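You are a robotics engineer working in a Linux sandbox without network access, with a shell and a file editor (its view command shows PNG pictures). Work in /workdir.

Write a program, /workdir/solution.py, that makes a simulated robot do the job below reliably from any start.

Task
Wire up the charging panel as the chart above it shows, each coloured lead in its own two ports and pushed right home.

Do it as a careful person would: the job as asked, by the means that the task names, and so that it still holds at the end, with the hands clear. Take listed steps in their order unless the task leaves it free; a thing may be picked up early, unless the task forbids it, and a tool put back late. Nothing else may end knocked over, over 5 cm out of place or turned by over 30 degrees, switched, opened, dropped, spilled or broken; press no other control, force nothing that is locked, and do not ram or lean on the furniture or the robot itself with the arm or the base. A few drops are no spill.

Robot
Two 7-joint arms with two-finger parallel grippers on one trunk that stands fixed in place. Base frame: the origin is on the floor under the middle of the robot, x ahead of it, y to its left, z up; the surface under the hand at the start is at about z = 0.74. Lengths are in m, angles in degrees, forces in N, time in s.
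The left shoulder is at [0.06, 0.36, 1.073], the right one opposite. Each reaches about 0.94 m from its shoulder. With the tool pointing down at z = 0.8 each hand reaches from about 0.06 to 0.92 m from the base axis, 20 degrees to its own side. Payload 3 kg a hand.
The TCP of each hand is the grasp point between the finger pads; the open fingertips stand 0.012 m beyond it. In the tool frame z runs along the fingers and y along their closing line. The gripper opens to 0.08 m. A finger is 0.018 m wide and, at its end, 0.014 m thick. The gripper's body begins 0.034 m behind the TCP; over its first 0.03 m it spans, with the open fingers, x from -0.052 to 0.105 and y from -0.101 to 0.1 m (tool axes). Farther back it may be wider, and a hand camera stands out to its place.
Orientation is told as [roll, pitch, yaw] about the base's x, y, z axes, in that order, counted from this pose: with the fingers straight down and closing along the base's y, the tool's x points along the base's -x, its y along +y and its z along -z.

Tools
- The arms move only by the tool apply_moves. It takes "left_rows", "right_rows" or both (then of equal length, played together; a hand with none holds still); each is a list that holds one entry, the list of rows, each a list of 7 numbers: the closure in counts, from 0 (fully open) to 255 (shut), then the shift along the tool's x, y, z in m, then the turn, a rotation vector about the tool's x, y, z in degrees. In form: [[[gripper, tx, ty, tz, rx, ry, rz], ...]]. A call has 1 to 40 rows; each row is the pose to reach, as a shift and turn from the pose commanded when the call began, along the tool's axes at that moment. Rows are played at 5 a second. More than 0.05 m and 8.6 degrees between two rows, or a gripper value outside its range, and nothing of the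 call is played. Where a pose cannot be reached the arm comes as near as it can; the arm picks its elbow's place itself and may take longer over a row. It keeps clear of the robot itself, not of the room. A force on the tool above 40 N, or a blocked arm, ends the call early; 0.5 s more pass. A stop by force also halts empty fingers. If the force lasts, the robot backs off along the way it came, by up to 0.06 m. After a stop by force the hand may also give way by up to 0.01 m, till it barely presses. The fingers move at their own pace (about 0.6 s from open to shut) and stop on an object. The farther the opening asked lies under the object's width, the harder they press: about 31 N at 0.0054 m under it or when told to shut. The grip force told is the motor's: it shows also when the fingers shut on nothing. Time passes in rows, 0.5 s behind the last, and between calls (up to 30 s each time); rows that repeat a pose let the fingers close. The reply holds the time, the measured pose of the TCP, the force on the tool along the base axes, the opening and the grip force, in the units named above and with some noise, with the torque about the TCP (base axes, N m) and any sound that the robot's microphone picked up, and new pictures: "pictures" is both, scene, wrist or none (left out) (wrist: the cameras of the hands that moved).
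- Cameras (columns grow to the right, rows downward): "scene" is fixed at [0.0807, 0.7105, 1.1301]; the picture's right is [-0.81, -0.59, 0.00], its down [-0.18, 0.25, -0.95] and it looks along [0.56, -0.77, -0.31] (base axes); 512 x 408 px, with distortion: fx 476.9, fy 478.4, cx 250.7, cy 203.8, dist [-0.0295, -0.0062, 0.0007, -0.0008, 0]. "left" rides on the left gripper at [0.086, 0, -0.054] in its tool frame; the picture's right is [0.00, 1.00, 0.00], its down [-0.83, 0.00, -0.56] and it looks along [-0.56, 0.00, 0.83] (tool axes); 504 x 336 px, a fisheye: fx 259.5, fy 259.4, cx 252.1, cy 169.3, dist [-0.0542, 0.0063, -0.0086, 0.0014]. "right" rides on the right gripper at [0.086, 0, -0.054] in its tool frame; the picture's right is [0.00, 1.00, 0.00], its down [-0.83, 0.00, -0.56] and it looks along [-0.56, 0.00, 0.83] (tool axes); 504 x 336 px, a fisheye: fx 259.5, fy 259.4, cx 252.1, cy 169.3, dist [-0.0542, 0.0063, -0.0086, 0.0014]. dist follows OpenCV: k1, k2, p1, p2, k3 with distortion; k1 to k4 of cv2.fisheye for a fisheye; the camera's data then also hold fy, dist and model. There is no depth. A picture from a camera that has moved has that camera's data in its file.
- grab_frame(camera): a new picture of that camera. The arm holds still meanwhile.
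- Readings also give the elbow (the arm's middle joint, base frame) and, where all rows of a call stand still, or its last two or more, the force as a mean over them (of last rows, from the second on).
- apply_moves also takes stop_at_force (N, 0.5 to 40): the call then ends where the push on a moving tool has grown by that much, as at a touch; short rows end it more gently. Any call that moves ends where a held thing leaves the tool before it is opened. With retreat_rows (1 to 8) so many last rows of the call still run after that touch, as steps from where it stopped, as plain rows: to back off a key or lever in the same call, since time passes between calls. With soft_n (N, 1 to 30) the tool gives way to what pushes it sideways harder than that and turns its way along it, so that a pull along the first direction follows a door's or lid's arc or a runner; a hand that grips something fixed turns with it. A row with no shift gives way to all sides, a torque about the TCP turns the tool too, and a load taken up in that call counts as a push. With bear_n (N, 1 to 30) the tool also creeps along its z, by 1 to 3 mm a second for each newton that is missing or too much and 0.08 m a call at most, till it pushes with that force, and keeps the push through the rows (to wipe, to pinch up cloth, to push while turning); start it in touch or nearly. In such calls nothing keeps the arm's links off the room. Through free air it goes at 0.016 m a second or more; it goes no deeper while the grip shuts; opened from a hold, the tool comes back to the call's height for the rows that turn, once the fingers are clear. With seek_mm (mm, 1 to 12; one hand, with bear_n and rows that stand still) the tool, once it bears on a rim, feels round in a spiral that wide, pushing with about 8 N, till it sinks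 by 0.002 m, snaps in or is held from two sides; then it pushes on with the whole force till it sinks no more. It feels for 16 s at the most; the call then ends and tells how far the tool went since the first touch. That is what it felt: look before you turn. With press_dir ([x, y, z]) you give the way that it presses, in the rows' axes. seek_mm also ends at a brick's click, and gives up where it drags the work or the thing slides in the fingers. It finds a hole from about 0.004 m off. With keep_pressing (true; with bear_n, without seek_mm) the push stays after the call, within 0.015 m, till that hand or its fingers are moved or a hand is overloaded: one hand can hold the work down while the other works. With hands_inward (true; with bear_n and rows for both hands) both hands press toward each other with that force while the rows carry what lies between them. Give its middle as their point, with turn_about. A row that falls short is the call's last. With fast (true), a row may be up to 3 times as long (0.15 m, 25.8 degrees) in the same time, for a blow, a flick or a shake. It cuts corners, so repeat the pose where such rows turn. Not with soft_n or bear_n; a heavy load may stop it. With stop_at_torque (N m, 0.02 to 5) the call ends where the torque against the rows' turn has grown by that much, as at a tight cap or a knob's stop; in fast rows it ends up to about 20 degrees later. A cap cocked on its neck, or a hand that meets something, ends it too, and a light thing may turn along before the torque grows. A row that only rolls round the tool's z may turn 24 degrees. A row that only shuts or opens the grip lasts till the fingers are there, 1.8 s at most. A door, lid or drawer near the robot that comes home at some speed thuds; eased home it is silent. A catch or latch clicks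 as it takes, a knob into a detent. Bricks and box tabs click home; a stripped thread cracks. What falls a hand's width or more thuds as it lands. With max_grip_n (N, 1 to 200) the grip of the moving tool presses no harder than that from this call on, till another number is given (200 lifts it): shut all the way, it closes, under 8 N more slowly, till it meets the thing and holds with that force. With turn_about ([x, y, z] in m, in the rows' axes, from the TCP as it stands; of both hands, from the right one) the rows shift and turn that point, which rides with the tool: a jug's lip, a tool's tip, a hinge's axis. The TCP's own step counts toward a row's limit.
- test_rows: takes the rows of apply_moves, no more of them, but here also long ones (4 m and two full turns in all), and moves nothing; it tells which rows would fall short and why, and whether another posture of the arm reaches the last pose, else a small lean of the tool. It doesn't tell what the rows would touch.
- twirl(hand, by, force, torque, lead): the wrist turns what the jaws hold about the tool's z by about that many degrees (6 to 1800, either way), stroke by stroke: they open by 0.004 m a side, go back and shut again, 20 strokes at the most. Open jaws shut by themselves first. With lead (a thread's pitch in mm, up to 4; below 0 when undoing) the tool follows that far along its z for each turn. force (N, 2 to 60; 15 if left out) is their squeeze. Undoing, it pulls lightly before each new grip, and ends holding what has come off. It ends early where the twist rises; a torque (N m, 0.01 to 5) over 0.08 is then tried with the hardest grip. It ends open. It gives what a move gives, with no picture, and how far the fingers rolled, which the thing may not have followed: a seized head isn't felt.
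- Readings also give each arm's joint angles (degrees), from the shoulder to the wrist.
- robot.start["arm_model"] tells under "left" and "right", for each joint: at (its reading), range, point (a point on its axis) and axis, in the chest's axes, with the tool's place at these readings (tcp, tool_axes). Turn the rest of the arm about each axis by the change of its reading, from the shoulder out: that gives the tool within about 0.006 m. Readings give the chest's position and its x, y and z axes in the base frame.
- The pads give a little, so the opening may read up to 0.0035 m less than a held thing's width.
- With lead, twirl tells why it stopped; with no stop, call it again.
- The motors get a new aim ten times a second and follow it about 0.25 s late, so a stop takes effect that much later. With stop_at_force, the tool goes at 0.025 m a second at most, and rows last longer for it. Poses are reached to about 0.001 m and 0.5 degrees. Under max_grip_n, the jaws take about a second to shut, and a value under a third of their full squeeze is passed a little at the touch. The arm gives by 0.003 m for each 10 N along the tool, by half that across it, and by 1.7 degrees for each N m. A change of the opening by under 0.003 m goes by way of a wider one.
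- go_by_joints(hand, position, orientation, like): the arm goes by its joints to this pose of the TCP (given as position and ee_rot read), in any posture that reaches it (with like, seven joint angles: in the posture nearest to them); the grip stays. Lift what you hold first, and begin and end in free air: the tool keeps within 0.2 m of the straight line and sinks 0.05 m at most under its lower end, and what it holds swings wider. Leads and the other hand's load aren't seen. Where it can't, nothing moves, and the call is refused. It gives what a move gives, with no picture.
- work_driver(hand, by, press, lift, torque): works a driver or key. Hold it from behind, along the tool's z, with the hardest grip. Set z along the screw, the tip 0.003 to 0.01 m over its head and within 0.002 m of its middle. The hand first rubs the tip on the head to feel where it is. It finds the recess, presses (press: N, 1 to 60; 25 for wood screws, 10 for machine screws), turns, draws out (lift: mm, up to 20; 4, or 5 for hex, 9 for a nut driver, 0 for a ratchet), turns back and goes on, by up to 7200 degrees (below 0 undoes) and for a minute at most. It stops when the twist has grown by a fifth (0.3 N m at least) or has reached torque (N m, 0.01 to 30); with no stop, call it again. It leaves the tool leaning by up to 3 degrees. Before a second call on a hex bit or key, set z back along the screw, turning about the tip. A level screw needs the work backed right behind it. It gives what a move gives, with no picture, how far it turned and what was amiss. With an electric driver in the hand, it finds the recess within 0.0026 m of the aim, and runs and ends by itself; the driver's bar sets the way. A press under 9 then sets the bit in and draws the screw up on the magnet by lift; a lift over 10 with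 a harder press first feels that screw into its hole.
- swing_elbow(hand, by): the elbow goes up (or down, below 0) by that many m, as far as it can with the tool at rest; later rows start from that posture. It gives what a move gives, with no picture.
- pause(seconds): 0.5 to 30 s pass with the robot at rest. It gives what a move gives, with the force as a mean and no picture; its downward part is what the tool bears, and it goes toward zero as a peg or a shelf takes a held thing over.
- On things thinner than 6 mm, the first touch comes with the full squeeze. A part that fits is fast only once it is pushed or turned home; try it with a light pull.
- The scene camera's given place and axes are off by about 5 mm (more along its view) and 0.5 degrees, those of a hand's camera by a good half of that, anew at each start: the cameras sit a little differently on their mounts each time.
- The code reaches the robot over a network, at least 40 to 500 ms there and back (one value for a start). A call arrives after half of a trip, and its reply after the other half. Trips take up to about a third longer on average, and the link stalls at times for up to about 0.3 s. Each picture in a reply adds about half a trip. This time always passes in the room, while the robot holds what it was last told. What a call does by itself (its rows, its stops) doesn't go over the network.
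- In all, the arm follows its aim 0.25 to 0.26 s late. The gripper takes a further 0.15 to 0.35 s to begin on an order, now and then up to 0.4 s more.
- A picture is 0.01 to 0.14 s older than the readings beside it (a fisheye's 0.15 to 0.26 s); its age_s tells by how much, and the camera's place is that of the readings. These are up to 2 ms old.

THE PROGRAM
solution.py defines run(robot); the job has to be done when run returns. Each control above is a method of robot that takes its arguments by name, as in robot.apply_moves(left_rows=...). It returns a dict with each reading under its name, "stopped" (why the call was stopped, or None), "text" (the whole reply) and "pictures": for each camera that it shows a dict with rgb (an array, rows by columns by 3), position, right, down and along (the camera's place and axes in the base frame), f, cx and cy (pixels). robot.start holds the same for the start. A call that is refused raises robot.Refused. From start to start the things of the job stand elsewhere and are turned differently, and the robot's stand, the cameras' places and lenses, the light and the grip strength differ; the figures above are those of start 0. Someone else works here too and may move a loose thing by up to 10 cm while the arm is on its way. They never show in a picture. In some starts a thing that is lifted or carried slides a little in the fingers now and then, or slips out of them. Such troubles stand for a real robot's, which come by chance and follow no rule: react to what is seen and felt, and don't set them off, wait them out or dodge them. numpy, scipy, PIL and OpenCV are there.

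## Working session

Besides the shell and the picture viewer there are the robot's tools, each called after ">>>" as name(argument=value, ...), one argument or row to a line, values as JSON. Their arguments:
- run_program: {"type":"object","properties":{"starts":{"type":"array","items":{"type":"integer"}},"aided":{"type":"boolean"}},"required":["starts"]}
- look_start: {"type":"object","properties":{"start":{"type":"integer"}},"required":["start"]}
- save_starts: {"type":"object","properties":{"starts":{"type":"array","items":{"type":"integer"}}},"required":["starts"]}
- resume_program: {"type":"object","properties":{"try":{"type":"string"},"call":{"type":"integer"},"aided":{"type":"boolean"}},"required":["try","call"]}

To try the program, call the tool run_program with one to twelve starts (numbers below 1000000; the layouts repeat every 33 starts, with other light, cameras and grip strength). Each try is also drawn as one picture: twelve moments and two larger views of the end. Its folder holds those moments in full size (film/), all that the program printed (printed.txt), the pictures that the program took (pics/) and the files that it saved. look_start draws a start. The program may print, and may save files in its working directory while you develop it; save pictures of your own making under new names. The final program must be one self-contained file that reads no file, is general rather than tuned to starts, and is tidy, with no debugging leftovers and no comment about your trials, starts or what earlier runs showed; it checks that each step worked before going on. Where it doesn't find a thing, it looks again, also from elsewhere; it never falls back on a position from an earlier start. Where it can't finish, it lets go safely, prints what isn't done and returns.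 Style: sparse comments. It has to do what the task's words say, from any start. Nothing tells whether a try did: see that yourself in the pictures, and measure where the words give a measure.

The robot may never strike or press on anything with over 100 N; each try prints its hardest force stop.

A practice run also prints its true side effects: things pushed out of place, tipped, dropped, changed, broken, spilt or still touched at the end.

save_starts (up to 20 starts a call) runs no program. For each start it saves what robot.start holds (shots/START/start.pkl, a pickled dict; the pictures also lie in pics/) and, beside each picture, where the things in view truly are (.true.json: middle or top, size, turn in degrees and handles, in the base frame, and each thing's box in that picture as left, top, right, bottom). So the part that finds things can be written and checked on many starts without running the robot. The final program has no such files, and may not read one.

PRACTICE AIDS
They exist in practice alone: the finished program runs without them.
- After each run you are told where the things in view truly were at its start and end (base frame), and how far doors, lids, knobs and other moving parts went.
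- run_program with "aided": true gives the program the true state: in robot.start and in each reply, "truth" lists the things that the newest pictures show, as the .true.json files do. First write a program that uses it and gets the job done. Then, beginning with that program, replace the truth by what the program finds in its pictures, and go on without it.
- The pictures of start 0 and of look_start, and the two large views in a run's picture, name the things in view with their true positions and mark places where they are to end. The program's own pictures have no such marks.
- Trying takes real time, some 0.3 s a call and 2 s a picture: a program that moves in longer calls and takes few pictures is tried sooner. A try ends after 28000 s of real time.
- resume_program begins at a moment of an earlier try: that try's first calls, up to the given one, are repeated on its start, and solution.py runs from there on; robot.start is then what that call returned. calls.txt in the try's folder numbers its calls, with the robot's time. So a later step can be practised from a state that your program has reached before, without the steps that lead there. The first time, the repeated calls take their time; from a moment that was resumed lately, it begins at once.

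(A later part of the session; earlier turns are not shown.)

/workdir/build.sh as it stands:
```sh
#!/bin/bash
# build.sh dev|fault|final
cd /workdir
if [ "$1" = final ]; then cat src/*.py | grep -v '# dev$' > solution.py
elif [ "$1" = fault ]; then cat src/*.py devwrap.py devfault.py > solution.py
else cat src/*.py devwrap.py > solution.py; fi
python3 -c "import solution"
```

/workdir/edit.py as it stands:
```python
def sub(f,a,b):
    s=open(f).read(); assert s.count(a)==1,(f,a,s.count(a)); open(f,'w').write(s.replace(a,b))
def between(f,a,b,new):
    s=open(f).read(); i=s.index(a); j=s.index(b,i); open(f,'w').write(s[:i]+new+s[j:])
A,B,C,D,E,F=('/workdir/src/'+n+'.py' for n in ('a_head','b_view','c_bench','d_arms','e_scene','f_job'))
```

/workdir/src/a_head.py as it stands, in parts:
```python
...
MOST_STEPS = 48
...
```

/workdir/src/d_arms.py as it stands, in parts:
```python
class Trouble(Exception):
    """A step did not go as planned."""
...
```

```bash
cd /workdir && cat src/c_bench.py
```

```text
class Layer:
    """One picture laid flat on the bench: how much of each lead's colour every spot holds (0 to 1)."""

    def __init__(self, view, panel):
        self.view, self.panel = view, panel
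        points = bench_grid(panel, BODY_RADIUS)
        rgb = view.sample(points) + 4.0
        seen = view.sees(view.project(points))
        wood = np.median(rgb[seen & on_bench(panel.local(points), 0.02)], axis=0)
        red, green, blue = np.moveaxis(rgb / wood, 2, 0)
        disc = cv2.getStructuringElement(cv2.MORPH_ELLIPSE, (31, 31))
        light = cv2.blur(cv2.morphologyEx(cv2.blur(green, (3, 3)), cv2.MORPH_CLOSE, disc), (9, 9))
        red, green, blue = red / light, green / light, blue / light
        bluish = np.clip(0.5 + 8 * np.maximum(blue - 1.0, blue - 1.75 * green), 0, 1)
        shares = {"red": (red - green) / 0.5, "blue": bluish * (blue - green) / 0.8, "yellow": (green - blue) / 0.7}
        shares["black"] = (1 - bluish) * (0.9 - red) / 0.55 - 2 * np.clip(shares["red"] - 0.15, 0, 1)
        self.shares = {colour: np.clip(share, 0, 1) for colour, share in shares.items()}
        self.seen = seen.astype(np.float32)

    def look_up(self, image, points):
        """The image's values along the lines of sight through these points."""
        eye, local = self.panel.local(self.view.position), self.panel.local(points)
        flat = eye + (local - eye) * ((eye[2] - BODY_RADIUS) / (eye[2] - local[..., 2:]))
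        return at_cells(image, flat)


def bench_grid(panel, height):
    return grid(panel.world(0, BENCH_HALF, height), -CELL * panel.left, -CELL * panel.into,
                round(2 * BENCH_HALF / CELL), round(BENCH_DEPTH / CELL))


def bench_spots(outs, lefts):
    return np.array([[out, left, 0.0] for out in outs for left in lefts])


def at_cells(image, local):
    cells = np.array([local[..., 0] / CELL, (BENCH_HALF - local[..., 1]) / CELL])
    return map_coordinates(image, cells.reshape(2, -1), order=1).reshape(local.shape[:-1])


def on_bench(local, margin):
    return (local[..., 0] > BASE_LIP + margin) & (local[..., 1] < BENCH_LEFT_EDGE - margin)


def merge(layers, height):
    """Colour maps of the bench at one height, each spot taken from the nearest view that shows it."""
    panel = layers[0].panel
    points = bench_grid(panel, height)
    seen = np.array([layer.look_up(layer.seen, points) > 0.99 for layer in layers])
    sights = np.array([np.linalg.norm(points - layer.view.position, axis=2) for layer in layers])
    nearest, usable = np.where(seen, sights, np.inf).argmin(0), seen.any(0) & on_bench(panel.local(points), 0.0)
    return {colour: usable * np.choose(nearest, [layer.look_up(layer.shares[colour], points) for layer in layers])
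            for colour in COLOURS}


class Plug(namedtuple("Plug", "colour middle heading score")):
    """A plug: the middle of its body and the way its pin points."""

    @property
    def axis(self):
        return unit(self.heading)

    def at(self, along):
        return self.middle + np.multiply.outer(along, self.axis)


def find_plugs(colour, share, panel):
    """The plug-shaped patches of a colour map, best first."""
    share = cv2.morphologyEx(share, cv2.MORPH_CLOSE, cv2.getStructuringElement(cv2.MORPH_ELLIPSE, (7, 7)))
    share = share / np.maximum(maximum_filter(cv2.blur(share, (5, 5)), 21), 0.45)
    body = [(a, b) for a in (-13, -7, 0, 7, 13) for b in (-5, 5)]
    beside = [(a, b) for a in (-12, -6, 0, 6, 12) for b in (-12, 12)]
    ends = [(22, -6), (22, 6), (24, -5), (24, 5), (-23, -9), (-23, 9), (-25, -8), (-25, 8)]
    tail, nose = [(-21, 0), (-24, -2), (-24, 2), (-30, 0), (-36, 0)], [(25, -3), (25, 3), (39, 0), (43, 0), (47, 0)]
    parts = [(body, 0.85), (beside, -0.5), (ends, -0.4), (tail, 0.15), (nose, -0.2)]
    spots = 0.001 * np.concatenate([part for part, _ in parts])
    weights = np.concatenate([[weight / len(part)] * len(part) for part, weight in parts])
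    headings = np.arange(0, 360, 6)
    axes, sides = unit(headings).T, unit(headings + 90).T
    offsets = spots[None, :, :1] * axes[:, None] + spots[None, :, 1:] * sides[:, None]
    rows, cols = np.nonzero(cv2.blur(share, (9, 9))[::2, ::2] > 0.55)
    middles = bench_grid(panel, BODY_RADIUS)[2 * rows, 2 * cols]
    scores = np.array([at_cells(share, panel.local(middle + offsets)) @ weights for middle in middles])
    plugs = []
    while scores.size and scores.max() > 0.5 and len(plugs) < 4:
        best, heading = np.unravel_index(scores.argmax(), scores.shape)
        plug = Plug(colour, middles[best], wrap(headings[heading]), scores.max())
        plugs.append(plug)
        apart = middles - plug.middle
        scores[(np.abs(apart @ plug.axis + 0.009) < 0.037) & (np.abs(apart @ unit(plug.heading + 90)) < 0.012)] = 0
    return plugs


def outline(plug, radius, eye):
    """Points on the edge of the plug's body as seen from a place, and the ways out of it there."""
    sight = (plug.middle - eye) / np.linalg.norm(plug.middle - eye)
    side = np.cross(sight, plug.axis)
    side /= np.linalg.norm(side)
    along, top = np.cross(side, sight), np.cross(side, plug.axis)
    top *= np.sign(top @ along)
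    points = [plug.at(a) + s * radius * side for a in np.linspace(-0.011, 0.011, 7) for s in (-1, 1)]
    ways = [s * side for _ in range(7) for s in (-1, 1)]
    for end in (-1, 1):
        for angle in np.radians([-44, -36, -28, 28, 36, 44] if end > 0 else [-52, -46, 46, 52]):
            rim = np.sin(angle) * side + np.cos(angle) * end * top
            points.append(plug.at(end * BODY_HALF) + 0.007 * rim)
            ways.append(end * along)
    return np.array(points), np.array(ways)


def fit_plug(plug, layers):
    """Moves a plug's outline onto its edges in the pictures. Its score becomes the part that fits."""
    def posed(values):
        return plug._replace(middle=0.001 * values[:3], heading=values[3])

    values = np.concatenate([1000 * plug.middle, [plug.heading, 7.0]])
    layers = [layer for layer in layers if layer.look_up(layer.seen, plug.at([-0.025, 0.025])).min() > 0.99]
    if not layers:
        return plug._replace(score=0.0)
    lying = 1000 * (layers[0].panel.bench + BODY_RADIUS)
    for reach in (0.007, 0.004, 0.003):
        steps, edges = np.linspace(-reach, reach, 29), []
        for layer in layers:
            eye = layer.view.position
            points, ways = outline(posed(values), 0.001 * values[4], eye)
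            lines = points[:, None] + steps[:, None] * ways[:, None]
            share = layer.look_up(layer.shares[plug.colour], lines)
            fall = gaussian_filter1d(-share, 0.0007 / (steps[1] - steps[0]), order=1) / (steps[1] - steps[0])
            edges.append((eye, fall.max(1) > 80, lines[np.arange(len(lines)), fall.argmax(1)] - eye))

        def errors(values):
            misses = []
            for eye, good, rays in edges:
                points, ways = outline(posed(values), 0.001 * values[4], eye)
                length = np.linalg.norm(points - eye, axis=1)
                miss = eye + rays * (length / np.linalg.norm(rays, axis=1))[:, None] - points
                misses.append(((miss * ways).sum(1) / (0.0003 + 0.002 * length))[good])
            return np.concatenate(misses + [[(values[2] - lying) / 1.5, (values[4] - 7.0) / 0.7]])

        fit = least_squares(errors, values, loss="soft_l1")
        values = fit.x
    return posed(values)._replace(score=np.sum(np.abs(fit.fun[:-2]) < 2) / sum(len(e[1]) for e in edges))


def trace(plug, maps, panel):
    """The cable's course from a plug's sleeve on, every CABLE_STEP; it may pass under other leads."""
    own = maps[plug.colour]
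    others = np.max([share for colour, share in maps.items() if colour != plug.colour], axis=0)
    bends, ahead = np.arange(-36, 37, 3), np.linspace(0.5, 2.0, 4) * CABLE_STEP
    course, heading, hidden = [plug.at(SLEEVE_END)], plug.heading + 180, 0
    while len(course) < 0.7 / CABLE_STEP and hidden < 5:
        lines = panel.local(course[-1] + unit(heading + bends).T[:, None] * ahead[:, None])
        found, covered = at_cells(own, lines).mean(1), at_cells(others, lines).mean(1)
        best = np.argmax(found + 0.15 * covered - (bends / 60) ** 2)
        hidden = 0 if found[best] > 0.15 else hidden + (1 if covered[best] > 0.25 else 2)
        heading += bends[best]
        course.append(course[-1] + CABLE_STEP * unit(heading))
    return np.array(course[:len(course) - 2])
```

```bash
cd /workdir && cat src/d_arms.py src/e_scene.py
```

```text
class Trouble(Exception):
    """A step did not go as planned."""


class Pose(namedtuple("Pose", "position heading tilt roll", defaults=[0.0])):
    """A hand's pose: the fingers point down, swung up toward the heading by the tilt."""

    @property
    def axes(self):
        return Rotation.from_euler("xyz", [self.roll, -self.tilt, self.heading], degrees=True).as_matrix() @ DOWN

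    def shifted(self, shift):
        return self._replace(position=self.position + shift)


def wrist_heading(hand, heading):
    """The same heading, counted the way round that this wrist can turn."""
    return wrap(heading + 70 * SIDE[hand]) - 70 * SIDE[hand]


class Arms:
    """Turns poses into rows, and keeps the newest readings and all that was heard."""

    def __init__(self, robot):
        self.robot = robot
        self.state = dict(robot.start)
        self.closure = dict.fromkeys(HANDS, 0.0)
        self.heard = []

    def pose(self, hand):
        roll, pitch, yaw = self.state[hand + "_ee_rot"]
        return Pose(np.array(self.state[hand + "_position"], float), wrist_heading(hand, yaw), -pitch, roll)

    def width(self, hand):
        return self.state[hand + "_width"]

    def between(self, hand, way, step, swing):
        """The poses on the way, at most a step and a swing apart."""
        poses, last = [], self.pose(hand)
        for goal in way:
            goal = goal._replace(heading=wrist_heading(hand, goal.heading))
            turning = np.linalg.norm(np.subtract(goal[1:], last[1:]))
            count = int(max(np.linalg.norm(goal.position - last.position) / step, turning / swing)) + 1
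            poses += [Pose(*(a + (b - a) * (i + 1) / count for a, b in zip(last, goal))) for i in range(count)]
            last = goal
        return poses

    def rows(self, hand, poses):
        origin, axes = self.pose(hand).position, self.pose(hand).axes
        return [[self.closure[hand], *(axes.T @ (pose.position - origin)).tolist(),
                 *Rotation.from_matrix(axes.T @ pose.axes).as_rotvec(degrees=True).tolist()] for pose in poses]

    def play(self, rows, **options):
        try:
            reply = self.robot.apply_moves(**{hand + "_rows": [rows[hand]] for hand in rows}, **options)
        except self.robot.Refused as refusal:
            raise Trouble(f"a move was refused: {refusal}") from refusal
        self.state.update(reply)
        self.heard += [line for line in reply["text"].splitlines() if "heard" in line]
        return reply

    def move(self, ways, step=0.035, swing=7.0, hold=0, within=0.025, pictures=None, **options):
        """Takes each hand along its list of poses; raises Trouble where it doesn't get there."""
        poses = {hand: self.between(hand, way, step, swing) for hand, way in ways.items()}
        count = max(map(len, poses.values())) + hold
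        poses = {hand: way + way[-1:] * (count - len(way)) for hand, way in poses.items()}
        for first in range(0, count, 40):
            if pictures and first + 40 >= count:
                options["pictures"] = pictures
            reply = self.play({hand: self.rows(hand, way[first:first + 40]) for hand, way in poses.items()}, **options)
            if reply["stopped"]:
                raise Trouble(reply["stopped"])
        if any(np.linalg.norm(self.pose(hand).position - way[-1].position) > within for hand, way in ways.items()):
            raise Trouble("a hand fell short of its goal")
        return reply

    def reaches(self, hand, way):
        wrists = np.array([pose.position - WRIST_BACK * pose.axes[:, 2] for pose in way])
        if np.linalg.norm(wrists[:, :2] - SHOULDER * [1, SIDE[hand]], axis=1).min() < LEAST_REACH:
            return False
        for coarse in (1, 2, 4, 8):
            rows = self.rows(hand, self.between(hand, way, 0.02 * coarse, 6.0 * coarse))
            if len(rows) <= 40:
                break
        try:
            return "every row is in reach" in self.robot.test_rows(**{hand + "_rows": [rows]})["text"]
        except self.robot.Refused:
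            return False

    def park(self):
        """Takes both hands aside, and sets an arm right that has wandered into an odd posture."""
        places = {hand: PARK * [1, SIDE[hand], 1] for hand in HANDS}
        with suppress(Trouble):
            self.move({hand: [Pose(places[hand], 0.0, 0.0)] for hand in HANDS}, step=0.045)
        for hand in HANDS:
            astray = np.linalg.norm(self.pose(hand).position - places[hand]) > 0.05
            if astray or np.abs(self.state[hand + "_joint angles"] - PARK_JOINTS).max() > 70:
                note("unfold", hand, np.round(self.state[hand + "_joint angles"]))  # dev
                with suppress(self.robot.Refused):
                    self.state.update(self.robot.go_by_joints(
                        hand=hand, position=places[hand].tolist(), orientation=[0, 0, 0], like=PARK_JOINTS.tolist()))

    def set_jaws(self, hand, width):
        self.closure[hand] = 255 * (1 - width / FULL_WIDTH)

    def jaws(self, hand, width):
        self.set_jaws(hand, width)
        self.play({hand: [[self.closure[hand], 0, 0, 0, 0, 0, 0]] * 3})
        return self.width(hand)

    def creep(self, hand, pose):
        """Goes slowly to a pose; tells whether the fingers touched something first."""
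        poses = self.between(hand, [pose], 0.001, 1.0)[:38]
        return bool(self.play({hand: self.rows(hand, poses + poses[-1:])}, stop_at_force=3)["stopped"])

    def settle(self, hand, pose):
        """Lowers the fingers from a little over a pose on the bench until their tips are just off it."""
        self.move({hand: [pose.shifted(0.022 * UP)]}, step=0.02, hold=1)
        self.move({hand: [pose.shifted(0.005 * UP)]}, step=0.006, hold=1, within=0.004, stop_at_force=8)
        for clearance in (0.0012, 0.0008, 0.0006):
            self.creep(hand, pose.shifted(clearance * UP))
            if (self.pose(hand).position - pose.position) @ UP < 0.0012:
                break

    def grip(self, hand):
        """Shuts the fingers, and again if a force stop halted them."""
        self.closure[hand] = 255.0
        for _ in range(2):
            if not self.play({hand: [[255.0, 0, 0, 0, 0, 0, 0]] * 4})["stopped"]:
                break
        return self.width(hand)

    def press(self, hand, direction, force, **options):
        """Pushes along a direction; tells whether something snapped home."""
        before = len(self.heard)
        reply = self.play({hand: [[self.closure[hand], 0, 0, 0, 0, 0, 0]] * 5}, bear_n=force,
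                          press_dir=(self.pose(hand).axes.T @ direction).tolist(), **options)
        if "out of reach" in reply["text"]:
            raise Trouble("the arm cannot push any farther")
        return any("snap" in sound for sound in self.heard[before:])


def hand_points():
    """Points on the hand's body, its camera and the wrist, in tool axes."""
    body = [(x, y, z) for x in (-0.032, 0.032) for y in np.linspace(-0.101, 0.101, 9) for z in (-0.034, -0.07, -0.11)]
    parts = [(x, y, z) for x in (-0.052, 0.105) for y in (-0.022, 0.022) for z in (-0.045, -0.08)]
    wrist = [(*(0.06 * unit(angle)[:2]), z) for angle in range(0, 360, 45) for z in (-0.16, -0.28)]
    return np.array(body + parts + wrist)


HAND_POINTS = hand_points()


def heading_of(direction):
    return np.degrees(np.arctan2(direction[1], direction[0]))


def lay_cable(start, start_way, ends, end_ways, length):
    """Roughly how a cable of this length lies from one sleeve to each of many, and how hard it is bent."""
    t = np.linspace(0, 1, 33)[:, None]
    fixed = (1 - t) ** 2 * (1 + 2 * t) * start + t ** 2 * (3 - 2 * t) * ends[:, None]
    bulge = 3 * (1 - t) ** 2 * t * start_way + 3 * (1 - t) * t ** 2 * end_ways[:, None]
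    handle = np.full((len(ends), 1, 1), length / 2)
    for halving in range(2, 9):
        too_long = np.linalg.norm(np.diff(fixed + handle * bulge, axis=1), axis=2).sum(1) > length
        handle += np.where(too_long, -1, 1)[:, None, None] * length / 2 ** halving
    courses = fixed + handle * bulge
    steps = np.diff(courses, axis=1)
    bends = np.radians(wrap(np.diff(heading_of(steps.T).T, axis=1)))
    return courses, length * (bends ** 2 / (np.linalg.norm(steps[:, 1:], axis=2) + 1e-4)).sum(1)


class Scene:
    """What one survey shows: the plugged ports, the loose plugs, their cables and the room between them."""

    def __init__(self, layers, chart, tried):
        self.panel = panel = layers[0].panel
        self.chart = chart
        self.plugged = {port for colour, ports in chart.items() for port in ports
                        if port in tried and self.in_port(layers, colour, port)}
        bodies, self.maps = merge(layers, BODY_RADIUS), merge(layers, 0.003)
        self.loose = {}
        for colour, ports in chart.items():
            fitted = [(fit_plug(plug, layers), plug.score) for plug in find_plugs(colour, bodies[colour], panel)]
            fitted = [plug._replace(score=plug.score * shape) for plug, shape in fitted]
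            found = sorted((plug for plug in fitted if plug.score > 0.45), key=lambda plug: -plug.score)
            self.loose[colour] = sorted(found[:len(set(ports) - self.plugged)],
                                        key=lambda plug: -panel.local(plug.middle)[1])
        self.covers = {id(plug): self.crossings(plug) for plugs in self.loose.values() for plug in plugs}

    def in_port(self, layers, colour, port):
        """Whether a sleeve and cable of this colour stand out from the port."""
        corner = self.panel.world(0.042, PORT_OFFSETS[port] - 0.008, PORT_HEIGHT)
        points = grid(corner, 0.001 * self.panel.left, -0.003 * self.panel.into, 17, 6)
        layer = min(layers, key=lambda layer: np.linalg.norm(layer.view.position - self.panel.ports[port]))
        return layer.look_up(layer.shares[colour], points).max(1).mean() > 0.4

    def course(self, plug):
        return trace(plug, self.maps, self.panel)

    def cable_length(self, colour):
        """The length between the sleeves, where the cable can be followed from one to the other."""
        if len(self.loose[colour]) == 2:
            first, second = self.loose[colour]
            gaps = np.linalg.norm(self.course(first) - second.at(SLEEVE_END), axis=1)
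            if len(gaps) > 25 and gaps[25:].min() < 0.01:
                return CABLE_STEP * (25 + gaps[25:].argmin())
        return None

    def others(self, plug):
        return [other for plugs in self.loose.values() for other in plugs if other is not plug]

    def room(self, colours):
        """A map of the distance to the nearest lead of these colours."""
        taken = np.max([self.maps[colour] for colour in colours], axis=0) > 0.4
        taken[0, 0] = True
        return CELL * distance_transform_edt(~taken)

    def is_crowded(self, colour, middle, heading, inner, jaws):
        """Whether any lead lies where the fingers would come down beside this spot, or another one between them."""
        across = np.arange(-jaws / 2 - FINGER - 0.001, jaws / 2 + FINGER + 0.002, 0.002)
        spots = self.panel.local(middle + np.linspace(-0.013, 0.013, 14)[:, None, None] * unit(heading)
                                 + across[:, None] * unit(heading + 90))
        own = at_cells(self.maps[colour], spots)
        foreign = np.max([at_cells(self.maps[other], spots) for other in COLOURS if other != colour], axis=0)
        beside = np.abs(across) > inner
        return (np.maximum(own, foreign)[:, beside] > 0.4).any() or (foreign > np.maximum(own, 0.62)).sum() > 6

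    def crossings(self, plug):
        """(distance from the sleeve, colour) wherever another lead crosses on top of this plug or its cable."""
        course = np.vstack([plug.at(SLEEVE_END + CABLE_STEP * np.arange(7, 0, -1)), self.course(plug)])
        steps = np.arange(0, len(course) - 1, CELL / CABLE_STEP)
        points = np.array([np.interp(steps, np.arange(len(course)), values) for values in course.T]).T
        angles = np.arange(18, 163, 6)
        ways = np.moveaxis(unit(heading_of(np.gradient(points, axis=0).T)[:, None] + angles), 0, -1)
        lines = self.panel.local(points[:, None, None] + CELL * np.arange(-16, 17)[:, None] * ways[:, :, None])
        colours = [colour for colour in COLOURS if colour != plug.colour]
        shares = np.array([at_cells(self.maps[colour], lines) for colour in colours])
        # Shadows and the fringe of a blue cable look blackish, so black has to show more strongly.
        scores = np.minimum(shares[..., :9].mean(-1), shares[..., -9:].mean(-1))
        scores -= 0.3 * (np.array(colours) == "black")[:, None, None]
        best = scores.max((0, 2))
        own = at_cells(maximum_filter(self.maps[plug.colour], 2), self.panel.local(points))
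        found = []
        for index in np.flatnonzero((best > 0.3) & (best == maximum_filter(best, 21))):
            which, angle = np.unravel_index(scores[:, index].argmax(), scores[:, index].shape)
            other = at_cells(maximum_filter(self.maps[colours[which]], 2), lines[index, angle])
            distance, half = CABLE_STEP * (steps[index] - 7), int(2 + 2.5 / np.sin(np.radians(angles[angle])))
            # The lower lead is the one whose colour is interrupted more.
            stretch = own[max(index - half, 0):index + half + 1]
            kept = stretch.min() / max(np.median(own), 0.3) if distance > -0.008 else 0.6
            if other[16 - half:17 + half].min() > kept * np.r_[other[:9], other[-9:]].mean():
                found.append((distance, colours[which]))
        return found

    def lying_over(self, plug, length):
        return [(distance, colour) for distance, colour in self.covers[id(plug)] if distance < length]

    def is_clear(self, *poses):
        """Whether the hand keeps off the boxes, the chart, the plugged ports and what stands beside the panel."""
        out, left, height = self.panel.local(np.vstack([p.position + HAND_POINTS @ p.axes.T for p in poses])).T
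        hits = (out < 0.001) & (height < BOX_HEIGHT) | (out < 0.02 - CHART_DEPTH)
        hits |= (np.abs(left) > WORK_HALF) & (height < BOX_HEIGHT)
        for port in self.plugged:
            hits |= (out < 0.048) & (height < PORT_HEIGHT + 0.011) & (np.abs(left - PORT_OFFSETS[port]) < 0.022)
        return not hits.any()
```

```bash
cd /workdir && cat src/f_job.py
```

```text
class Job:
    def __init__(self, robot):
        self.arms = Arms(robot)
        self.mounts = {hand: np.zeros(6) for hand in HANDS}
        self.panel = self.sightings = self.bench = self.chart = self.scene = None
        self.lengths = {}
        self.tried, self.home = set(), set()
        self.failures, self.missed = Counter(), []

    # Looking

    def look(self, poses):
        reply = self.arms.move({hand: [pose] for hand, pose in poses.items()}, hold=2, pictures="wrist")
        return [View(reply["pictures"][hand], hand, self.mounts[hand]) for hand in poses]

    def look_with_both(self, out, left, height, heading=0.0, tilt=0.0):
        places = {hand: self.panel.world(out, SIDE[hand] * left, height) for hand in HANDS}
        return self.look({hand: Pose(places[hand], self.panel.heading + heading, tilt) for hand in HANDS})

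    def calibrate(self, views, within):
        self.sightings = [sighting for view in views for sighting in sight_ports(view, self.panel, within)]
        if len(self.sightings) < 6:
            raise Trouble("too few ports in sight")
        self.panel, self.mounts = adjust(self.sightings, self.panel, self.mounts)

    def find_panel(self):
        for x, y, z, tilt in ((0.52, 0.22, 1.02, 35), (0.56, 0.16, 0.98, 28), (0.5, 0.28, 1.04, 25)):
            try:
                views = self.look({hand: Pose(np.array([x, y * SIDE[hand], z]), 0.0, tilt) for hand in HANDS})
                score, self.panel = search_panel(views)
                if score < 0.2:
                    continue
                self.calibrate(views, 0.012)
                views += self.look_with_both(0.15, 0.19, 0.21)
                self.calibrate(views, 0.012)
                views += self.look_with_both(0.13, 0.19, 0.14, 22, 22) + self.look_with_both(0.13, 0.19, 0.14, -22, 22)
                self.calibrate(views, 0.012)
                self.calibrate(views, 0.004)
                note("cal", [*self.panel.middle, self.panel.heading], self.mounts)  # dev
                return
            except Trouble:
                continue
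        raise Trouble("the panel's ports were not found")

    def find_chart(self):
        for out, left, height, tilt in ((0.16, 0.17, 0.42, 35), (0.2, 0.15, 0.45, 35), (0.13, 0.2, 0.44, 30)):
            for view in self.look_with_both(out, left, height, tilt=tilt):
                self.chart = read_chart(view, self.panel)
                if self.chart:
                    self.lengths = {colour: self.span(colour) + 0.15 for colour in self.chart}
                    return
        raise Trouble("the chart could not be read")

    def survey(self, places=((0.19, 0.25), (0.26, 0.22), (0.14, 0.29))):
        """Maps the bench from above, from other places too while a plug is missing, and parks the hands."""
        for hand in HANDS:
            self.arms.set_jaws(hand, FULL_WIDTH)
        for left, height in places:
            note("survey", set(self.tried))  # dev
            views = self.look_with_both(0.07, left, height, tilt=-8) + self.look_with_both(0.19, left, height, tilt=-36)
            self.scene = Scene([Layer(view, self.panel) for view in views], self.chart, self.tried)
            if len(self.scene.plugged) + sum(map(len, self.scene.loose.values())) == len(PORT_OFFSETS):
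                break
        self.home &= self.scene.plugged
        if any("pop" in sound for sound in self.arms.heard):
            self.home.clear()
        self.arms.heard.clear()
        for colour in self.chart:
            self.lengths[colour] = self.scene.cable_length(colour) or self.lengths[colour]
        self.arms.park()

    def feel_bench(self):
        """Touches the bench where nothing lies, as the pictures leave its height a few millimetres open."""
        arms, room = self.arms, self.scene.room(COLOURS)
        spots = bench_spots(np.arange(0.1, 0.27, 0.02), np.arange(-0.26, 0.27, 0.02))
        pose = self.on_bench(self.panel.world(*spots[at_cells(room, spots).argmax()]), self.panel.heading, 0.0)
        hand = HANDS[int(pose.position[1] < 0)]
        arms.set_jaws(hand, CABLE_JAWS)
        arms.move({hand: [self.raised(pose, TRAVEL_HEIGHT), self.raised(pose, 0.06)]})
        arms.move({hand: [pose.shifted(0.012 * UP)]}, step=0.01, hold=1, stop_at_force=8)
        for _ in range(4):
            before = arms.pose(hand).position[2]
            if arms.creep(hand, pose.shifted(-0.01 * UP)) and before - arms.pose(hand).position[2] < 0.001:
                break
        else:
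            raise Trouble("the bench was not felt")
        self.bench = arms.pose(hand).position[2] - TIP_HEIGHT[0.0]
        self.panel, self.mounts = adjust(self.sightings, self.panel, self.mounts, self.bench)
        note("cal", [*self.panel.middle, self.panel.heading], self.mounts)  # dev
        self.release(hand, CABLE_JAWS)

    # Planning

    def span(self, colour):
        return np.ptp(PORT_OFFSETS[list(self.chart[colour])])

    def is_short(self, colour):
        return self.span(colour) < 0.2

    def free_ports(self, colour):
        return [port for port in self.chart[colour] if port not in self.scene.plugged]

    def port_for(self, plug):
        """Left plug to left port, so that the lead doesn't cross itself."""
        ports, plugs = self.free_ports(plug.colour), self.scene.loose[plug.colour]
        if len(plugs) == len(ports):
            return ports[plug is not plugs[0]]
        return min(ports, key=lambda port: np.linalg.norm(self.panel.ports[port] - plug.middle))

    def berth(self, colour):
        """How far this lead's loose plugs have to lie from where another lead will be laid."""
        return 0.01 if self.is_short(colour) else 0.028

    def in_way_of(self, colour, points, margin):
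        """Whether these points lie where this lead will be laid."""
        out, left, _ = np.moveaxis(self.panel.local(points), -1, 0)
        aside = np.abs(left - PORT_OFFSETS[list(self.chart[colour])].mean()) - self.span(colour) / 2
        return (aside < margin) & (out < (0.25 if self.is_short(colour) else 0.2) + margin)

    def blockers(self, colour):
        """Other leads' loose plugs that this lead would bury, or that lie on it by their cables."""
        scene, half = self.scene, self.lengths[colour] / 2
        over = {other for plug in scene.loose[colour] for _, other in scene.lying_over(plug, half + 0.01)}
        own = scene.room([colour])
        found = []
        for other, plugs in scene.loose.items():
            if other == colour or not plugs or self.failures["clear", other] > 2:
                continue
            found += [plug for plug in plugs if self.in_way_of(colour, plug.middle, self.berth(other))]
            if other in over and self.is_short(colour) and len(scene.loose[colour]) == 2:
                nearest = min(plugs, key=lambda plug: at_cells(own, self.panel.local(plug.at([0, -0.05]))).sum())
                if all(top != colour for _, top in scene.lying_over(nearest, 0.2)):
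                    found = [nearest] + [plug for plug in found if plug is not nearest]
        return sorted(found, key=lambda plug: (self.is_short(plug.colour), bool(scene.lying_over(plug, 0.15))))

    def effort(self, colour):
        scene, half = self.scene, self.lengths[colour] / 2
        clearing = sum(1 + self.is_short(plug.colour) + 2 * bool(scene.lying_over(plug, 0.15))
                       for plug in self.blockers(colour))
        return clearing + 0.5 * sum(bool(scene.lying_over(plug, half + 0.01)) for plug in scene.loose[colour])

    def turn_of(self, colour):
        """Sorts the leads: stubborn ones last, short ones before long ones, and then the easiest first."""
        short, loose = self.is_short(colour), len(self.scene.loose[colour])
        return self.failures["lead", colour] // 4, not short, loose * short, self.effort(colour)

    def outer_first(self, plugs):
        return sorted(plugs, key=lambda plug: -abs(PORT_OFFSETS[self.port_for(plug)]))

    def step(self):
        """Does the next thing; each lead gets a clear place before it is plugged in."""
        scene = self.scene
        if scene.plugged - self.home:
            self.push_again(min(scene.plugged - self.home))
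            return
        waiting = [colour for colour in self.chart if scene.loose[colour]]
        if not waiting:
            self.tried.update(range(len(PORT_OFFSETS)))
            raise Trouble("a plug is nowhere to be seen")
        colour = min(waiting, key=self.turn_of)
        self.failures["lead", colour] += 0.5
        for plug in self.blockers(colour):
            self.failures["clear", plug.colour] += 1
            pair = scene.loose[plug.colour]
            if len(pair) == 2 and self.is_short(plug.colour) and self.bring_lead(plug.colour, clear_of=colour):
                return
            outer = len(pair) == 2 and not self.is_short(plug.colour) and plug is self.outer_first(pair)[0]
            if outer and self.plug_in(plug) or self.shift(plug):
                return
        plugs = self.outer_first(scene.loose[colour])
        if self.is_short(colour) and len(plugs) == 2:
            far = max(np.linalg.norm(plug.middle - self.panel.ports[self.port_for(plug)]) for plug in plugs) > 0.19
            if far and self.bring_lead(colour):
                return
        elif self.plug_in(plugs[0]) or self.shift(plugs[0]):
            return
        if not any(map(self.plug_in, plugs)) and not any(map(self.shift, plugs)):
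            self.failures["lead", colour] += 4
            raise Trouble(f"there is no way to take hold of the {colour} lead")

    def hand_for(self, way):
        """The hand that can follow these poses, the nearer one first."""
        leftward = np.mean([pose.position[1] for pose in way]) > 0
        for hand in HANDS if leftward else HANDS[::-1]:
            headings = np.array([pose.heading for pose in way])
            if np.ptp(wrist_heading(hand, headings) - headings) < 1 and self.arms.reaches(hand, way):
                return hand
        return None

    def raised(self, pose, height):
        return pose.shifted((self.panel.bench + height - pose.position[2]) * UP)

    def over(self, pose):
        """The pose raised to where the hand can come in over everything; lower away from the boxes."""
        return self.raised(pose, np.interp(self.panel.local(pose.position)[0], [0.12, 0.2], [TRAVEL_HEIGHT, 0.13]))

    def on_bench(self, point, heading, tilt):
        return self.raised(Pose(point, heading, tilt), TIP_HEIGHT[tilt])

    def at_port(self, port, out):
        height = PORT_HEIGHT - BODY_RADIUS + TIP_HEIGHT[TILT]
        return Pose(self.panel.world(out, PORT_OFFSETS[port], height), self.panel.heading, TILT)

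    def way_to_port(self, plug, port):
        """From over a plug down to it, and with it to its port."""
        grasp = self.on_bench(plug.at(-GRIP_BACK), self.panel.heading + wrap(plug.heading - self.panel.heading), TILT)
        return [self.over(grasp), grasp, self.raised(grasp, 0.078),
                self.raised(self.at_port(port, 0.09), 0.078), self.at_port(port, PIN_END + GRIP_BACK + 0.012),
                self.at_port(port, GRIP_BACK), self.raised(self.at_port(port, BODY_HALF + GRIP_BACK), TRAVEL_HEIGHT)]

    def free_places(self, plug):
        """Places where a plug would lie free, out of the way and easy to pick up, the best first."""
        scene, panel = self.scene, self.panel
        out, left, heading = (values.ravel() for values in np.meshgrid(
            np.arange(0.09, 0.34, 0.02), np.arange(-0.3, 0.31, 0.02), panel.heading + np.arange(-75, 76, 15.0)))
        middles, axes = panel.world(out[:, None], left[:, None], BODY_RADIUS), unit(heading).T
        foreign = [colour for colour in COLOURS if colour != plug.colour]
        waiting = [colour for colour in foreign if scene.loose[colour]]
        spots = panel.local(middles[:, None] + np.array([0.03, 0.01, -0.012, -0.04])[:, None] * axes[:, None])
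        cost = 300 * np.maximum([0.015, 0.03, 0.042, 0.032] - at_cells(scene.room(foreign), spots), 0).sum(1)
        cost += 8 * np.linalg.norm(middles - plug.middle, axis=1) + np.abs(heading - panel.heading) / 90
        cost += 10 * np.maximum(out - 0.24, 0) + 5 * (np.linalg.norm(middles - plug.middle, axis=1) < 0.025)
        for colour in waiting:
            first = self.is_short(colour) or not self.is_short(plug.colour) and not any(map(self.is_short, waiting))
            for weight, margin in ((20, 0.01), (3, 0.025)):
                cost += weight * first * self.in_way_of(colour, middles, self.berth(plug.colour) + margin)
        for other in scene.others(plug):
            cost += 200 * np.maximum(0.055 - np.linalg.norm(middles - other.middle, axis=1), 0)
        anchor, way, length = self.anchor(plug)
        courses, strain = lay_cable(anchor, way, middles + SLEEVE_END * axes, -axes, length)
        local = panel.local(courses)
        cost += strain / 12 + 100 * (np.linalg.norm(courses[:, -1] - anchor, axis=1) > 0.85 * length)
        cost += 60 * np.maximum(np.abs(local[..., :2]).max(1) - [0.43, 0.35], 0).sum(1)
        for colour in waiting:
            cost += (12 if self.is_short(colour) else 3) * (at_cells(scene.room([colour]), local[:, 8:]).min(1) < 0.012)
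        for best in np.argsort(cost)[:60]:
            yield Plug(plug.colour, middles[best], heading[best], cost[best])

    def anchor(self, plug):
        """The far end of a plug's cable: its place, the way the cable leaves it, and the length from there."""
        length = self.lengths[plug.colour]
        for other in self.scene.others(plug):
            if other.colour == plug.colour:
                return other.at(SLEEVE_END), -other.axis, length
        for port in self.scene.plugged.intersection(self.chart[plug.colour]):
            return self.panel.world(BODY_HALF - SLEEVE_END, PORT_OFFSETS[port], BODY_RADIUS), -self.panel.into, length
        return plug.at(SLEEVE_END - 0.1), -plug.axis, length

    def pinches(self, plug, first, last):
        """(distance from the sleeve, pose) for each free stretch of a plug's cable, the hand either way round."""
        course = self.scene.course(plug)
        if len(self.free_ports(plug.colour)) < 2:
            last = min(last, self.lengths[plug.colour] - 0.13)
        for index in range(round(first / CABLE_STEP), min(round(last / CABLE_STEP) + 1, len(course) - 2)):
            heading = heading_of(course[index - 2] - course[index + 2])
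            missed = any(np.linalg.norm((course[index] - spot)[:2]) < 0.012 for spot in self.missed)
            if not missed and not self.scene.is_crowded(plug.colour, course[index], heading, 0.007, CABLE_JAWS):
                for flip in sorted((0, 180), key=lambda flip: abs(wrap(heading + flip - self.panel.heading))):
                    pose = self.on_bench(course[index], wrap(heading + flip), 0.0)
                    if self.scene.is_clear(pose):
                        yield index * CABLE_STEP, pose

    # Moving leads by their cables

    def shift(self, plug):
        """Lays a plug in a free place, or else draws it along its cable; False if neither can be done."""
        covered = min([distance for distance, _ in self.scene.lying_over(plug, 0.14)] + [0.14])
        pinches = list(self.pinches(plug, 0.016, covered))[:6]
        places = (place for place in self.free_places(plug) if self.can_take_from(place, self.port_for(plug)))
        for place in islice(places, 4 if pinches else 0):
            for distance, pinch in pinches:
                heading = pinch.heading + wrap(place.heading - plug.heading)
                end = self.raised(Pose(place.at(SLEEVE_END - distance), heading, 0.0), TIP_HEIGHT[0.0] + 0.004)
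                lift = (0.04 + distance) * UP
                way = [pinch, pinch.shifted(lift), end.shifted(lift + 0.6 * distance * place.axis), end]
                if self.has_slack(plug, distance, way) and self.carry_cable(plug.colour, way):
                    return True
        for distance, pinch in islice(self.pinches(plug, 0.016, 0.3), 8):
            course = self.scene.course(plug)
            index = round(distance / CABLE_STEP)
            pull = 0.07 * unit(heading_of(course[index + 2] - course[index - 2])) - 0.04 * self.panel.into
            out, left, _ = self.panel.local(pinch.position + pull)
            end = pinch._replace(position=self.panel.world(np.clip(out, 0.15, 0.38), np.clip(left, -0.25, 0.25), 0.018))
            way = [pinch, self.raised(pinch, 0.022), self.raised(end, 0.022), end]
            if self.has_slack(plug, distance, way) and self.carry_cable(plug.colour, way):
                return True
        return False

    def has_slack(self, plug, distance, way):
        """Whether a cable, pinched so far from this plug, can go this way without tugging at a port."""
        anchor, _, length = self.anchor(plug)
        farthest = max(np.linalg.norm(pose.position - anchor) for pose in way[1:])
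        return len(self.free_ports(plug.colour)) == 2 or farthest < length - distance - 0.02

    def can_take_from(self, plug, port):
        way = self.way_to_port(plug, port)
        return self.scene.is_clear(way[1], way[1].shifted(0.012 * self.panel.into)) and self.hand_for(way) is not None

    def landing(self, colour, clear_of):
        """Where to lay a short lead: (out, left) of its plugs, before its ports or else out of another lead's way."""
        middle = PORT_OFFSETS[list(self.chart[colour])].mean()
        if clear_of:
            places = bench_spots(np.arange(0.115, 0.28, 0.02), np.arange(-0.26, 0.27, 0.01))
        else:
            places = bench_spots([0.115, 0.13], middle + np.linspace(-0.035, 0.035, 15))
        room = self.scene.room([other for other in COLOURS if other != colour])
        plugs = places[:, None] + bench_spots([-0.025, 0, 0.025], [-0.042, 0.042])
        cable = places[:, None] + np.vstack([bench_spots([0.07, 0.11], [-0.038, 0.038]), [0.135, 0, 0]])
        cost = 20 * np.linalg.norm(places - [0.115, middle, 0], axis=1)
        cost += 100 * np.maximum(0.045 - at_cells(room, plugs), 0).sum(1)
        cost += 50 * np.maximum(0.02 - at_cells(room, cable), 0).sum(1)
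        if clear_of:
            cost += 30 * self.in_way_of(clear_of, self.panel.world(*np.moveaxis(plugs, -1, 0)[..., None]), 0.02).any(1)
        return places[cost.argmin(), :2]

    def bring_lead(self, colour, clear_of=None):
        """Lifts a short lead by its middle and lays it down again pins first; False if it can't be pinched."""
        scene, panel, half = self.scene, self.panel, self.lengths[colour] / 2
        front, left = self.landing(colour, clear_of)
        pinches = [pinch for plug in scene.loose[colour] for pinch in self.pinches(plug, half - 0.04, half + 0.04)]
        for _, pinch in sorted(pinches, key=lambda pinch: abs(pinch[0] - half))[:8]:
            heading = pinch.heading + (panel.heading - pinch.heading) % 180 - 90
            hang = half + 0.07
            profile = (0.005, hang + 0.07), (-0.005, hang), (half - 0.06, 0.068), (half - 0.01, 0.018)
            way = [pinch, self.raised(pinch, hang + 0.07)]
            way += [Pose(panel.world(front + out, left, height), heading, 0.0) for out, height in profile]
            if self.carry_cable(colour, way):
                return True
        return False

    def carry_cable(self, colour, way):
        """Pinches a cable at the first pose and lets go of it at the last; False if no hand can."""
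        arms, above = self.arms, self.over(way[0])
        hand = self.scene.is_clear(*way) and self.hand_for([above] + way)
        if not hand:
            return False
        note("act", "cable", colour, hand, [self.panel.local(pose.position) for pose in way])  # dev
        self.missed.append(way[0].position)
        arms.set_jaws(hand, CABLE_JAWS)
        arms.move({hand: [above]}, step=0.045, swing=8)
        layer = Layer(self.look({hand: self.raised(way[0], 0.08)})[0], self.panel)
        arms.settle(hand, self.onto_cable(layer, colour, way[0]))
        if not 0.001 < arms.grip(hand) < 0.0055:
            raise Trouble(f"the {colour} cable is not between the fingers")
        # Should the cable catch on the way, a plug of it that is in its port needs another push.
        seated = self.home.intersection(self.chart[colour])
        self.home -= seated
        arms.move({hand: way[1:3]}, step=0.02, swing=6, hold=2)
        if arms.width(hand) < 0.001:
            raise Trouble(f"the {colour} cable slipped away")
        arms.move({hand: way[3:-1] + [way[-1].shifted(0.012 * UP)]}, step=0.015)
        self.home |= seated
        self.missed.clear()
        arms.move({hand: way[-1:]}, step=0.004, stop_at_force=6)
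        self.release(hand, CABLE_JAWS)
        return True

    def onto_cable(self, layer, colour, pinch):
        """Centres a pinch on the cable in a close picture."""
        side, offsets = unit(pinch.heading + 90), np.linspace(-0.008, 0.008, 33)
        lines = (self.raised(pinch, 0.003).position + offsets[:, None, None] * side
                 + np.linspace(-0.008, 0.008, 9)[:, None] * unit(pinch.heading))
        share = gaussian_filter1d(layer.look_up(layer.shares[colour], lines).mean(1), 3)
        if share.max() < 0.35:
            raise Trouble(f"the {colour} cable is no longer there")
        return pinch.shifted(offsets[share.argmax()] * side)

    def release(self, hand, width, back=0.0):
        self.arms.jaws(hand, width)
        self.arms.move({hand: [self.arms.pose(hand).shifted(0.03 * UP - back * self.panel.into)]}, step=0.012)
        self.arms.move({hand: [self.raised(self.arms.pose(hand), TRAVEL_HEIGHT)]})

    # Plugging in

    def plug_in(self, plug):
        """Picks a plug up and pushes it into its port; False if it can't be gripped as it lies."""
        arms, scene, port = self.arms, self.scene, self.port_for(plug)
        way = self.way_to_port(plug, port)
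        if self.failures["grip", port] >= 2:
            self.failures["grip", port] = 0
            return False
        crowded = scene.is_crowded(plug.colour, plug.at(-0.01), plug.heading, 0.012, PLUG_JAWS)
        if crowded or scene.lying_over(plug, 0.03):
            return False
        hand = scene.is_clear(*way[1:4]) and self.hand_for(way)
        if not hand:
            return False
        note("act", "plug", plug.colour, hand, port)  # dev
        self.failures["grip", port] += 1
        arms.set_jaws(hand, PLUG_JAWS)
        arms.move({hand: way[:1]}, step=0.045, swing=8)
        views = self.look({hand: self.raised(way[1], 0.12)}) + self.look({hand: self.raised(way[1], 0.065)})
        seen = fit_plug(plug, [Layer(view, self.panel) for view in views])
        note("fit", tuple(plug), tuple(seen))  # dev
        if seen.score < 0.6 or np.linalg.norm(seen.middle - plug.middle) > 0.008:
            raise Trouble(f"the {plug.colour} plug is not where it was")
        way = self.way_to_port(seen, port)
        arms.settle(hand, way[1])
        if not 0.0115 < arms.grip(hand) < 0.016:
            raise Trouble(f"the {plug.colour} plug is not square between the fingers")
        held = arms.pose(hand)
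        if not arms.reaches(hand, way[2:]):
            raise Trouble(f"the arm cannot take the {plug.colour} plug to its port from here")
        ready = way[4].shifted((held.position - way[1].position) @ UP * UP)
        try:
            arms.move({hand: way[2:4]}, step=0.02, swing=6)
            arms.move({hand: [ready]}, step=0.012, hold=1)
            self.tried.add(port)
            snapped = self.enter(hand, ready)
        except Trouble:
            if self.depth(hand) > 0.012 and arms.width(hand) > 0.008:
                self.tried.discard(port)
                here = arms.pose(hand).shifted(-0.015 * self.panel.into)
                way_back = [here, self.raised(here, 0.078), way[2], held.shifted(0.006 * UP)]
                arms.move({hand: way_back}, step=0.015, swing=6)
            raise
        self.failures.clear()
        self.missed.clear()
        self.release(hand, PLUG_JAWS, 0.008)
        if snapped:
            self.home.add(port)
        return True

    def depth(self, hand):
        """How far the held plug still is from home, if it sits in the fingers as it was gripped."""
        return self.panel.local(self.arms.pose(hand).position)[0] - BODY_HALF - GRIP_BACK

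    def enter(self, hand, ready):
        """Feels the pin into its port and pushes; tells whether it snapped home."""
        arms = self.arms
        for spiral in (5, 9):
            if arms.width(hand) < 0.008:
                raise Trouble("the plug slipped away")
            arms.move({hand: [ready]}, step=0.006, hold=1, within=0.004)
            snapped = arms.press(hand, self.panel.into, SEEK_PUSH, seek_mm=spiral)
            note("press", snapped, self.depth(hand))  # dev
            if snapped or self.depth(hand) < 0.012:
                # The snap can come a little before the bottom.
                snapped |= arms.press(hand, self.panel.into, FIRM_PUSH)
                note("press", snapped, self.depth(hand))  # dev
            if snapped or self.depth(hand) < 0.01:
                return snapped
            arms.move({hand: [arms.pose(hand).shifted(-0.012 * self.panel.into)]}, step=0.006)
        raise Trouble("the plug did not go in")

    def push_again(self, port):
        """Takes a fresh grip on a plug that is in its port but was not heard to snap, and pushes it home."""
        arms, grasp = self.arms, self.at_port(port, BODY_HALF + GRIP_BACK + 0.004)
        hand = self.hand_for([self.raised(grasp, TRAVEL_HEIGHT), grasp, self.at_port(port, GRIP_BACK)])
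        if not hand:
            raise Trouble("a port is out of reach")
        note("act", "again", port, hand)  # dev
        arms.set_jaws(hand, PLUG_JAWS)
        arms.move({hand: [self.raised(grasp, TRAVEL_HEIGHT), grasp.shifted(0.025 * UP)]})
        arms.move({hand: [grasp]}, step=0.005, hold=1, stop_at_force=6)
        if arms.grip(hand) < 0.008:
            self.tried.discard(port)
            raise Trouble("there is no plug in the port")
        self.failures["push", port] += 1
        snapped = arms.press(hand, self.panel.into, FIRM_PUSH)
        note("press", snapped, self.depth(hand))  # dev
        self.release(hand, PLUG_JAWS, 0.008)
        if snapped or self.failures["push", port] > 1:
            self.home.add(port)

    # The whole job

    def back_off(self):
        """Lowers what a hand still holds, lets go and rises."""
        arms = self.arms
        for hand in HANDS if self.panel else ():
            pose = arms.pose(hand)
            out, _, height = self.panel.local(pose.position)
            with suppress(Trouble):
                if arms.closure[hand] == 255 and arms.width(hand) > 0.001 and out > 0.075 and height > 0.025:
                    arms.move({hand: [self.raised(pose, 0.02)]}, step=0.005, stop_at_force=4)
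            for _ in range(6):
                low = self.panel.local(arms.pose(hand).position)[2] < TRAVEL_HEIGHT - 0.03
                if low or arms.closure[hand] == 255:
                    with suppress(Trouble):
                        self.release(hand, PLUG_JAWS, 0.008)
        arms.park()

    def looks_done(self):
        """Looks once more from another place, as a plug that lies below its port can pass for one in it."""
        self.survey(places=[(0.32, 0.25)])
        return len(self.home) == len(PORT_OFFSETS)

    def work(self):
        self.find_panel()
        self.find_chart()
        last = None
        for _ in range(MOST_STEPS):
            try:
                self.survey()
                if self.bench is None:
                    self.feel_bench()
                elif len(self.home) < len(PORT_OFFSETS):
                    self.step()
                elif self.looks_done():
                    return
            except Trouble as trouble:
                note("trouble", str(trouble))  # dev
                last = trouble
                self.back_off()
        raise Trouble(f"too many steps failed, the last because {last}")


def run(robot):
    job = Job(robot)
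    try:
        job.work()
        print("All four leads are in their ports and pushed home.")
    except Trouble as trouble:
        job.back_off()
        left = [colour for colour in COLOURS if not job.chart or not job.home.issuperset(job.chart[colour])]
        print(f"Not done: {', '.join(left)} lead(s); {trouble}.")
```

```bash
cd /workdir && cat > /tmp/e.py <<'EOF'
from edit import *
F='src/f_job.py'
sub(F,'''        last = None
        for _ in range(MOST_STEPS):''','''        last = "none"
        for _ in range(MOST_STEPS):''')
sub(F,'''raise Trouble(f"too many steps failed, the last because {last}")''','''raise Trouble(f"it took too many steps (last trouble: {last})")''')
EOF
python3 - < /tmp/e.py && ./build.sh dev && tail -32 src/f_job.py && cat brief.sh && cat devwrap.py && ls runs | tail -30
```

```text
        self.survey(places=[(0.32, 0.25)])
        return len(self.home) == len(PORT_OFFSETS)

    def work(self):
        self.find_panel()
        self.find_chart()
        last = "none"
        for _ in range(MOST_STEPS):
            try:
                self.survey()
                if self.bench is None:
                    self.feel_bench()
                elif len(self.home) < len(PORT_OFFSETS):
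                    self.step()
                elif self.looks_done():
                    return
            except Trouble as trouble:
                note("trouble", str(trouble))  # dev
                last = trouble
                self.back_off()
        raise Trouble(f"it took too many steps (last trouble: {last})")


def run(robot):
    job = Job(robot)
    try:
        job.work()
        print("All four leads are in their ports and pushed home.")
    except Trouble as trouble:
        job.back_off()
        left = [colour for colour in COLOURS if not job.chart or not job.home.issuperset(job.chart[colour])]
        print(f"Not done: {', '.join(left)} lead(s); {trouble}.")
#!/bin/bash
# only the lines of interest
python3 t_log.py "$@" | awk '/^0/{if(l)print l; l=""; print; next} /!!|<|\{|again/{if(l)print l; l=""; print; next} /cable/{l=l" "$1":"substr($5,1,3)($NF>"h0.2"?"^":($NF=="h0.02"?"_":"~")); next} {l=l" "$1":P"$7} END{if(l)print l}' | cut -c1-260


# ---- development wrapper ----
import pickle, traceback
_LOG = []
def note(*a):
    _LOG.append(("note", a))
class _Proxy:
    def __init__(s, r): s._r = r; s.start = r.start; s.Refused = r.Refused; s._add("start", {}, r.start)
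    def _add(s, name, kw, res):
        d = {k: v for k, v in res.items() if k != "pictures"}
        d["pictures"] = {c: {k: v for k, v in p.items() if k != "rgb"} for c, p in (res.get("pictures") or {}).items()}
        _LOG.append((name, kw, d))
    def __getattr__(s, name):
        def call(**kw):
            res = getattr(s._r, name)(**kw); s._add(name, kw, res); return res
        return call
_run = run
def run(robot):
    try:
        _run(_Proxy(robot))
    except Exception:
        print(traceback.format_exc()[-900:])
    finally:
        pickle.dump(_LOG, open("log.pkl", "wb"))
016_start15
016_start19
016_start24
016_start29
016_start3
016_start30
016_start6
016_start9
017_start1
017_start13
017_start18
017_start26
017_start29
017_start30
017_start7
017_start9
018_start103637
018_start1037
018_start214812
018_start2210
018_start325990
018_start3391
018_start4568
018_start5743
018_start6926
018_start70104
018_start81279
018_start92458
019_start2210
020_start5743
```

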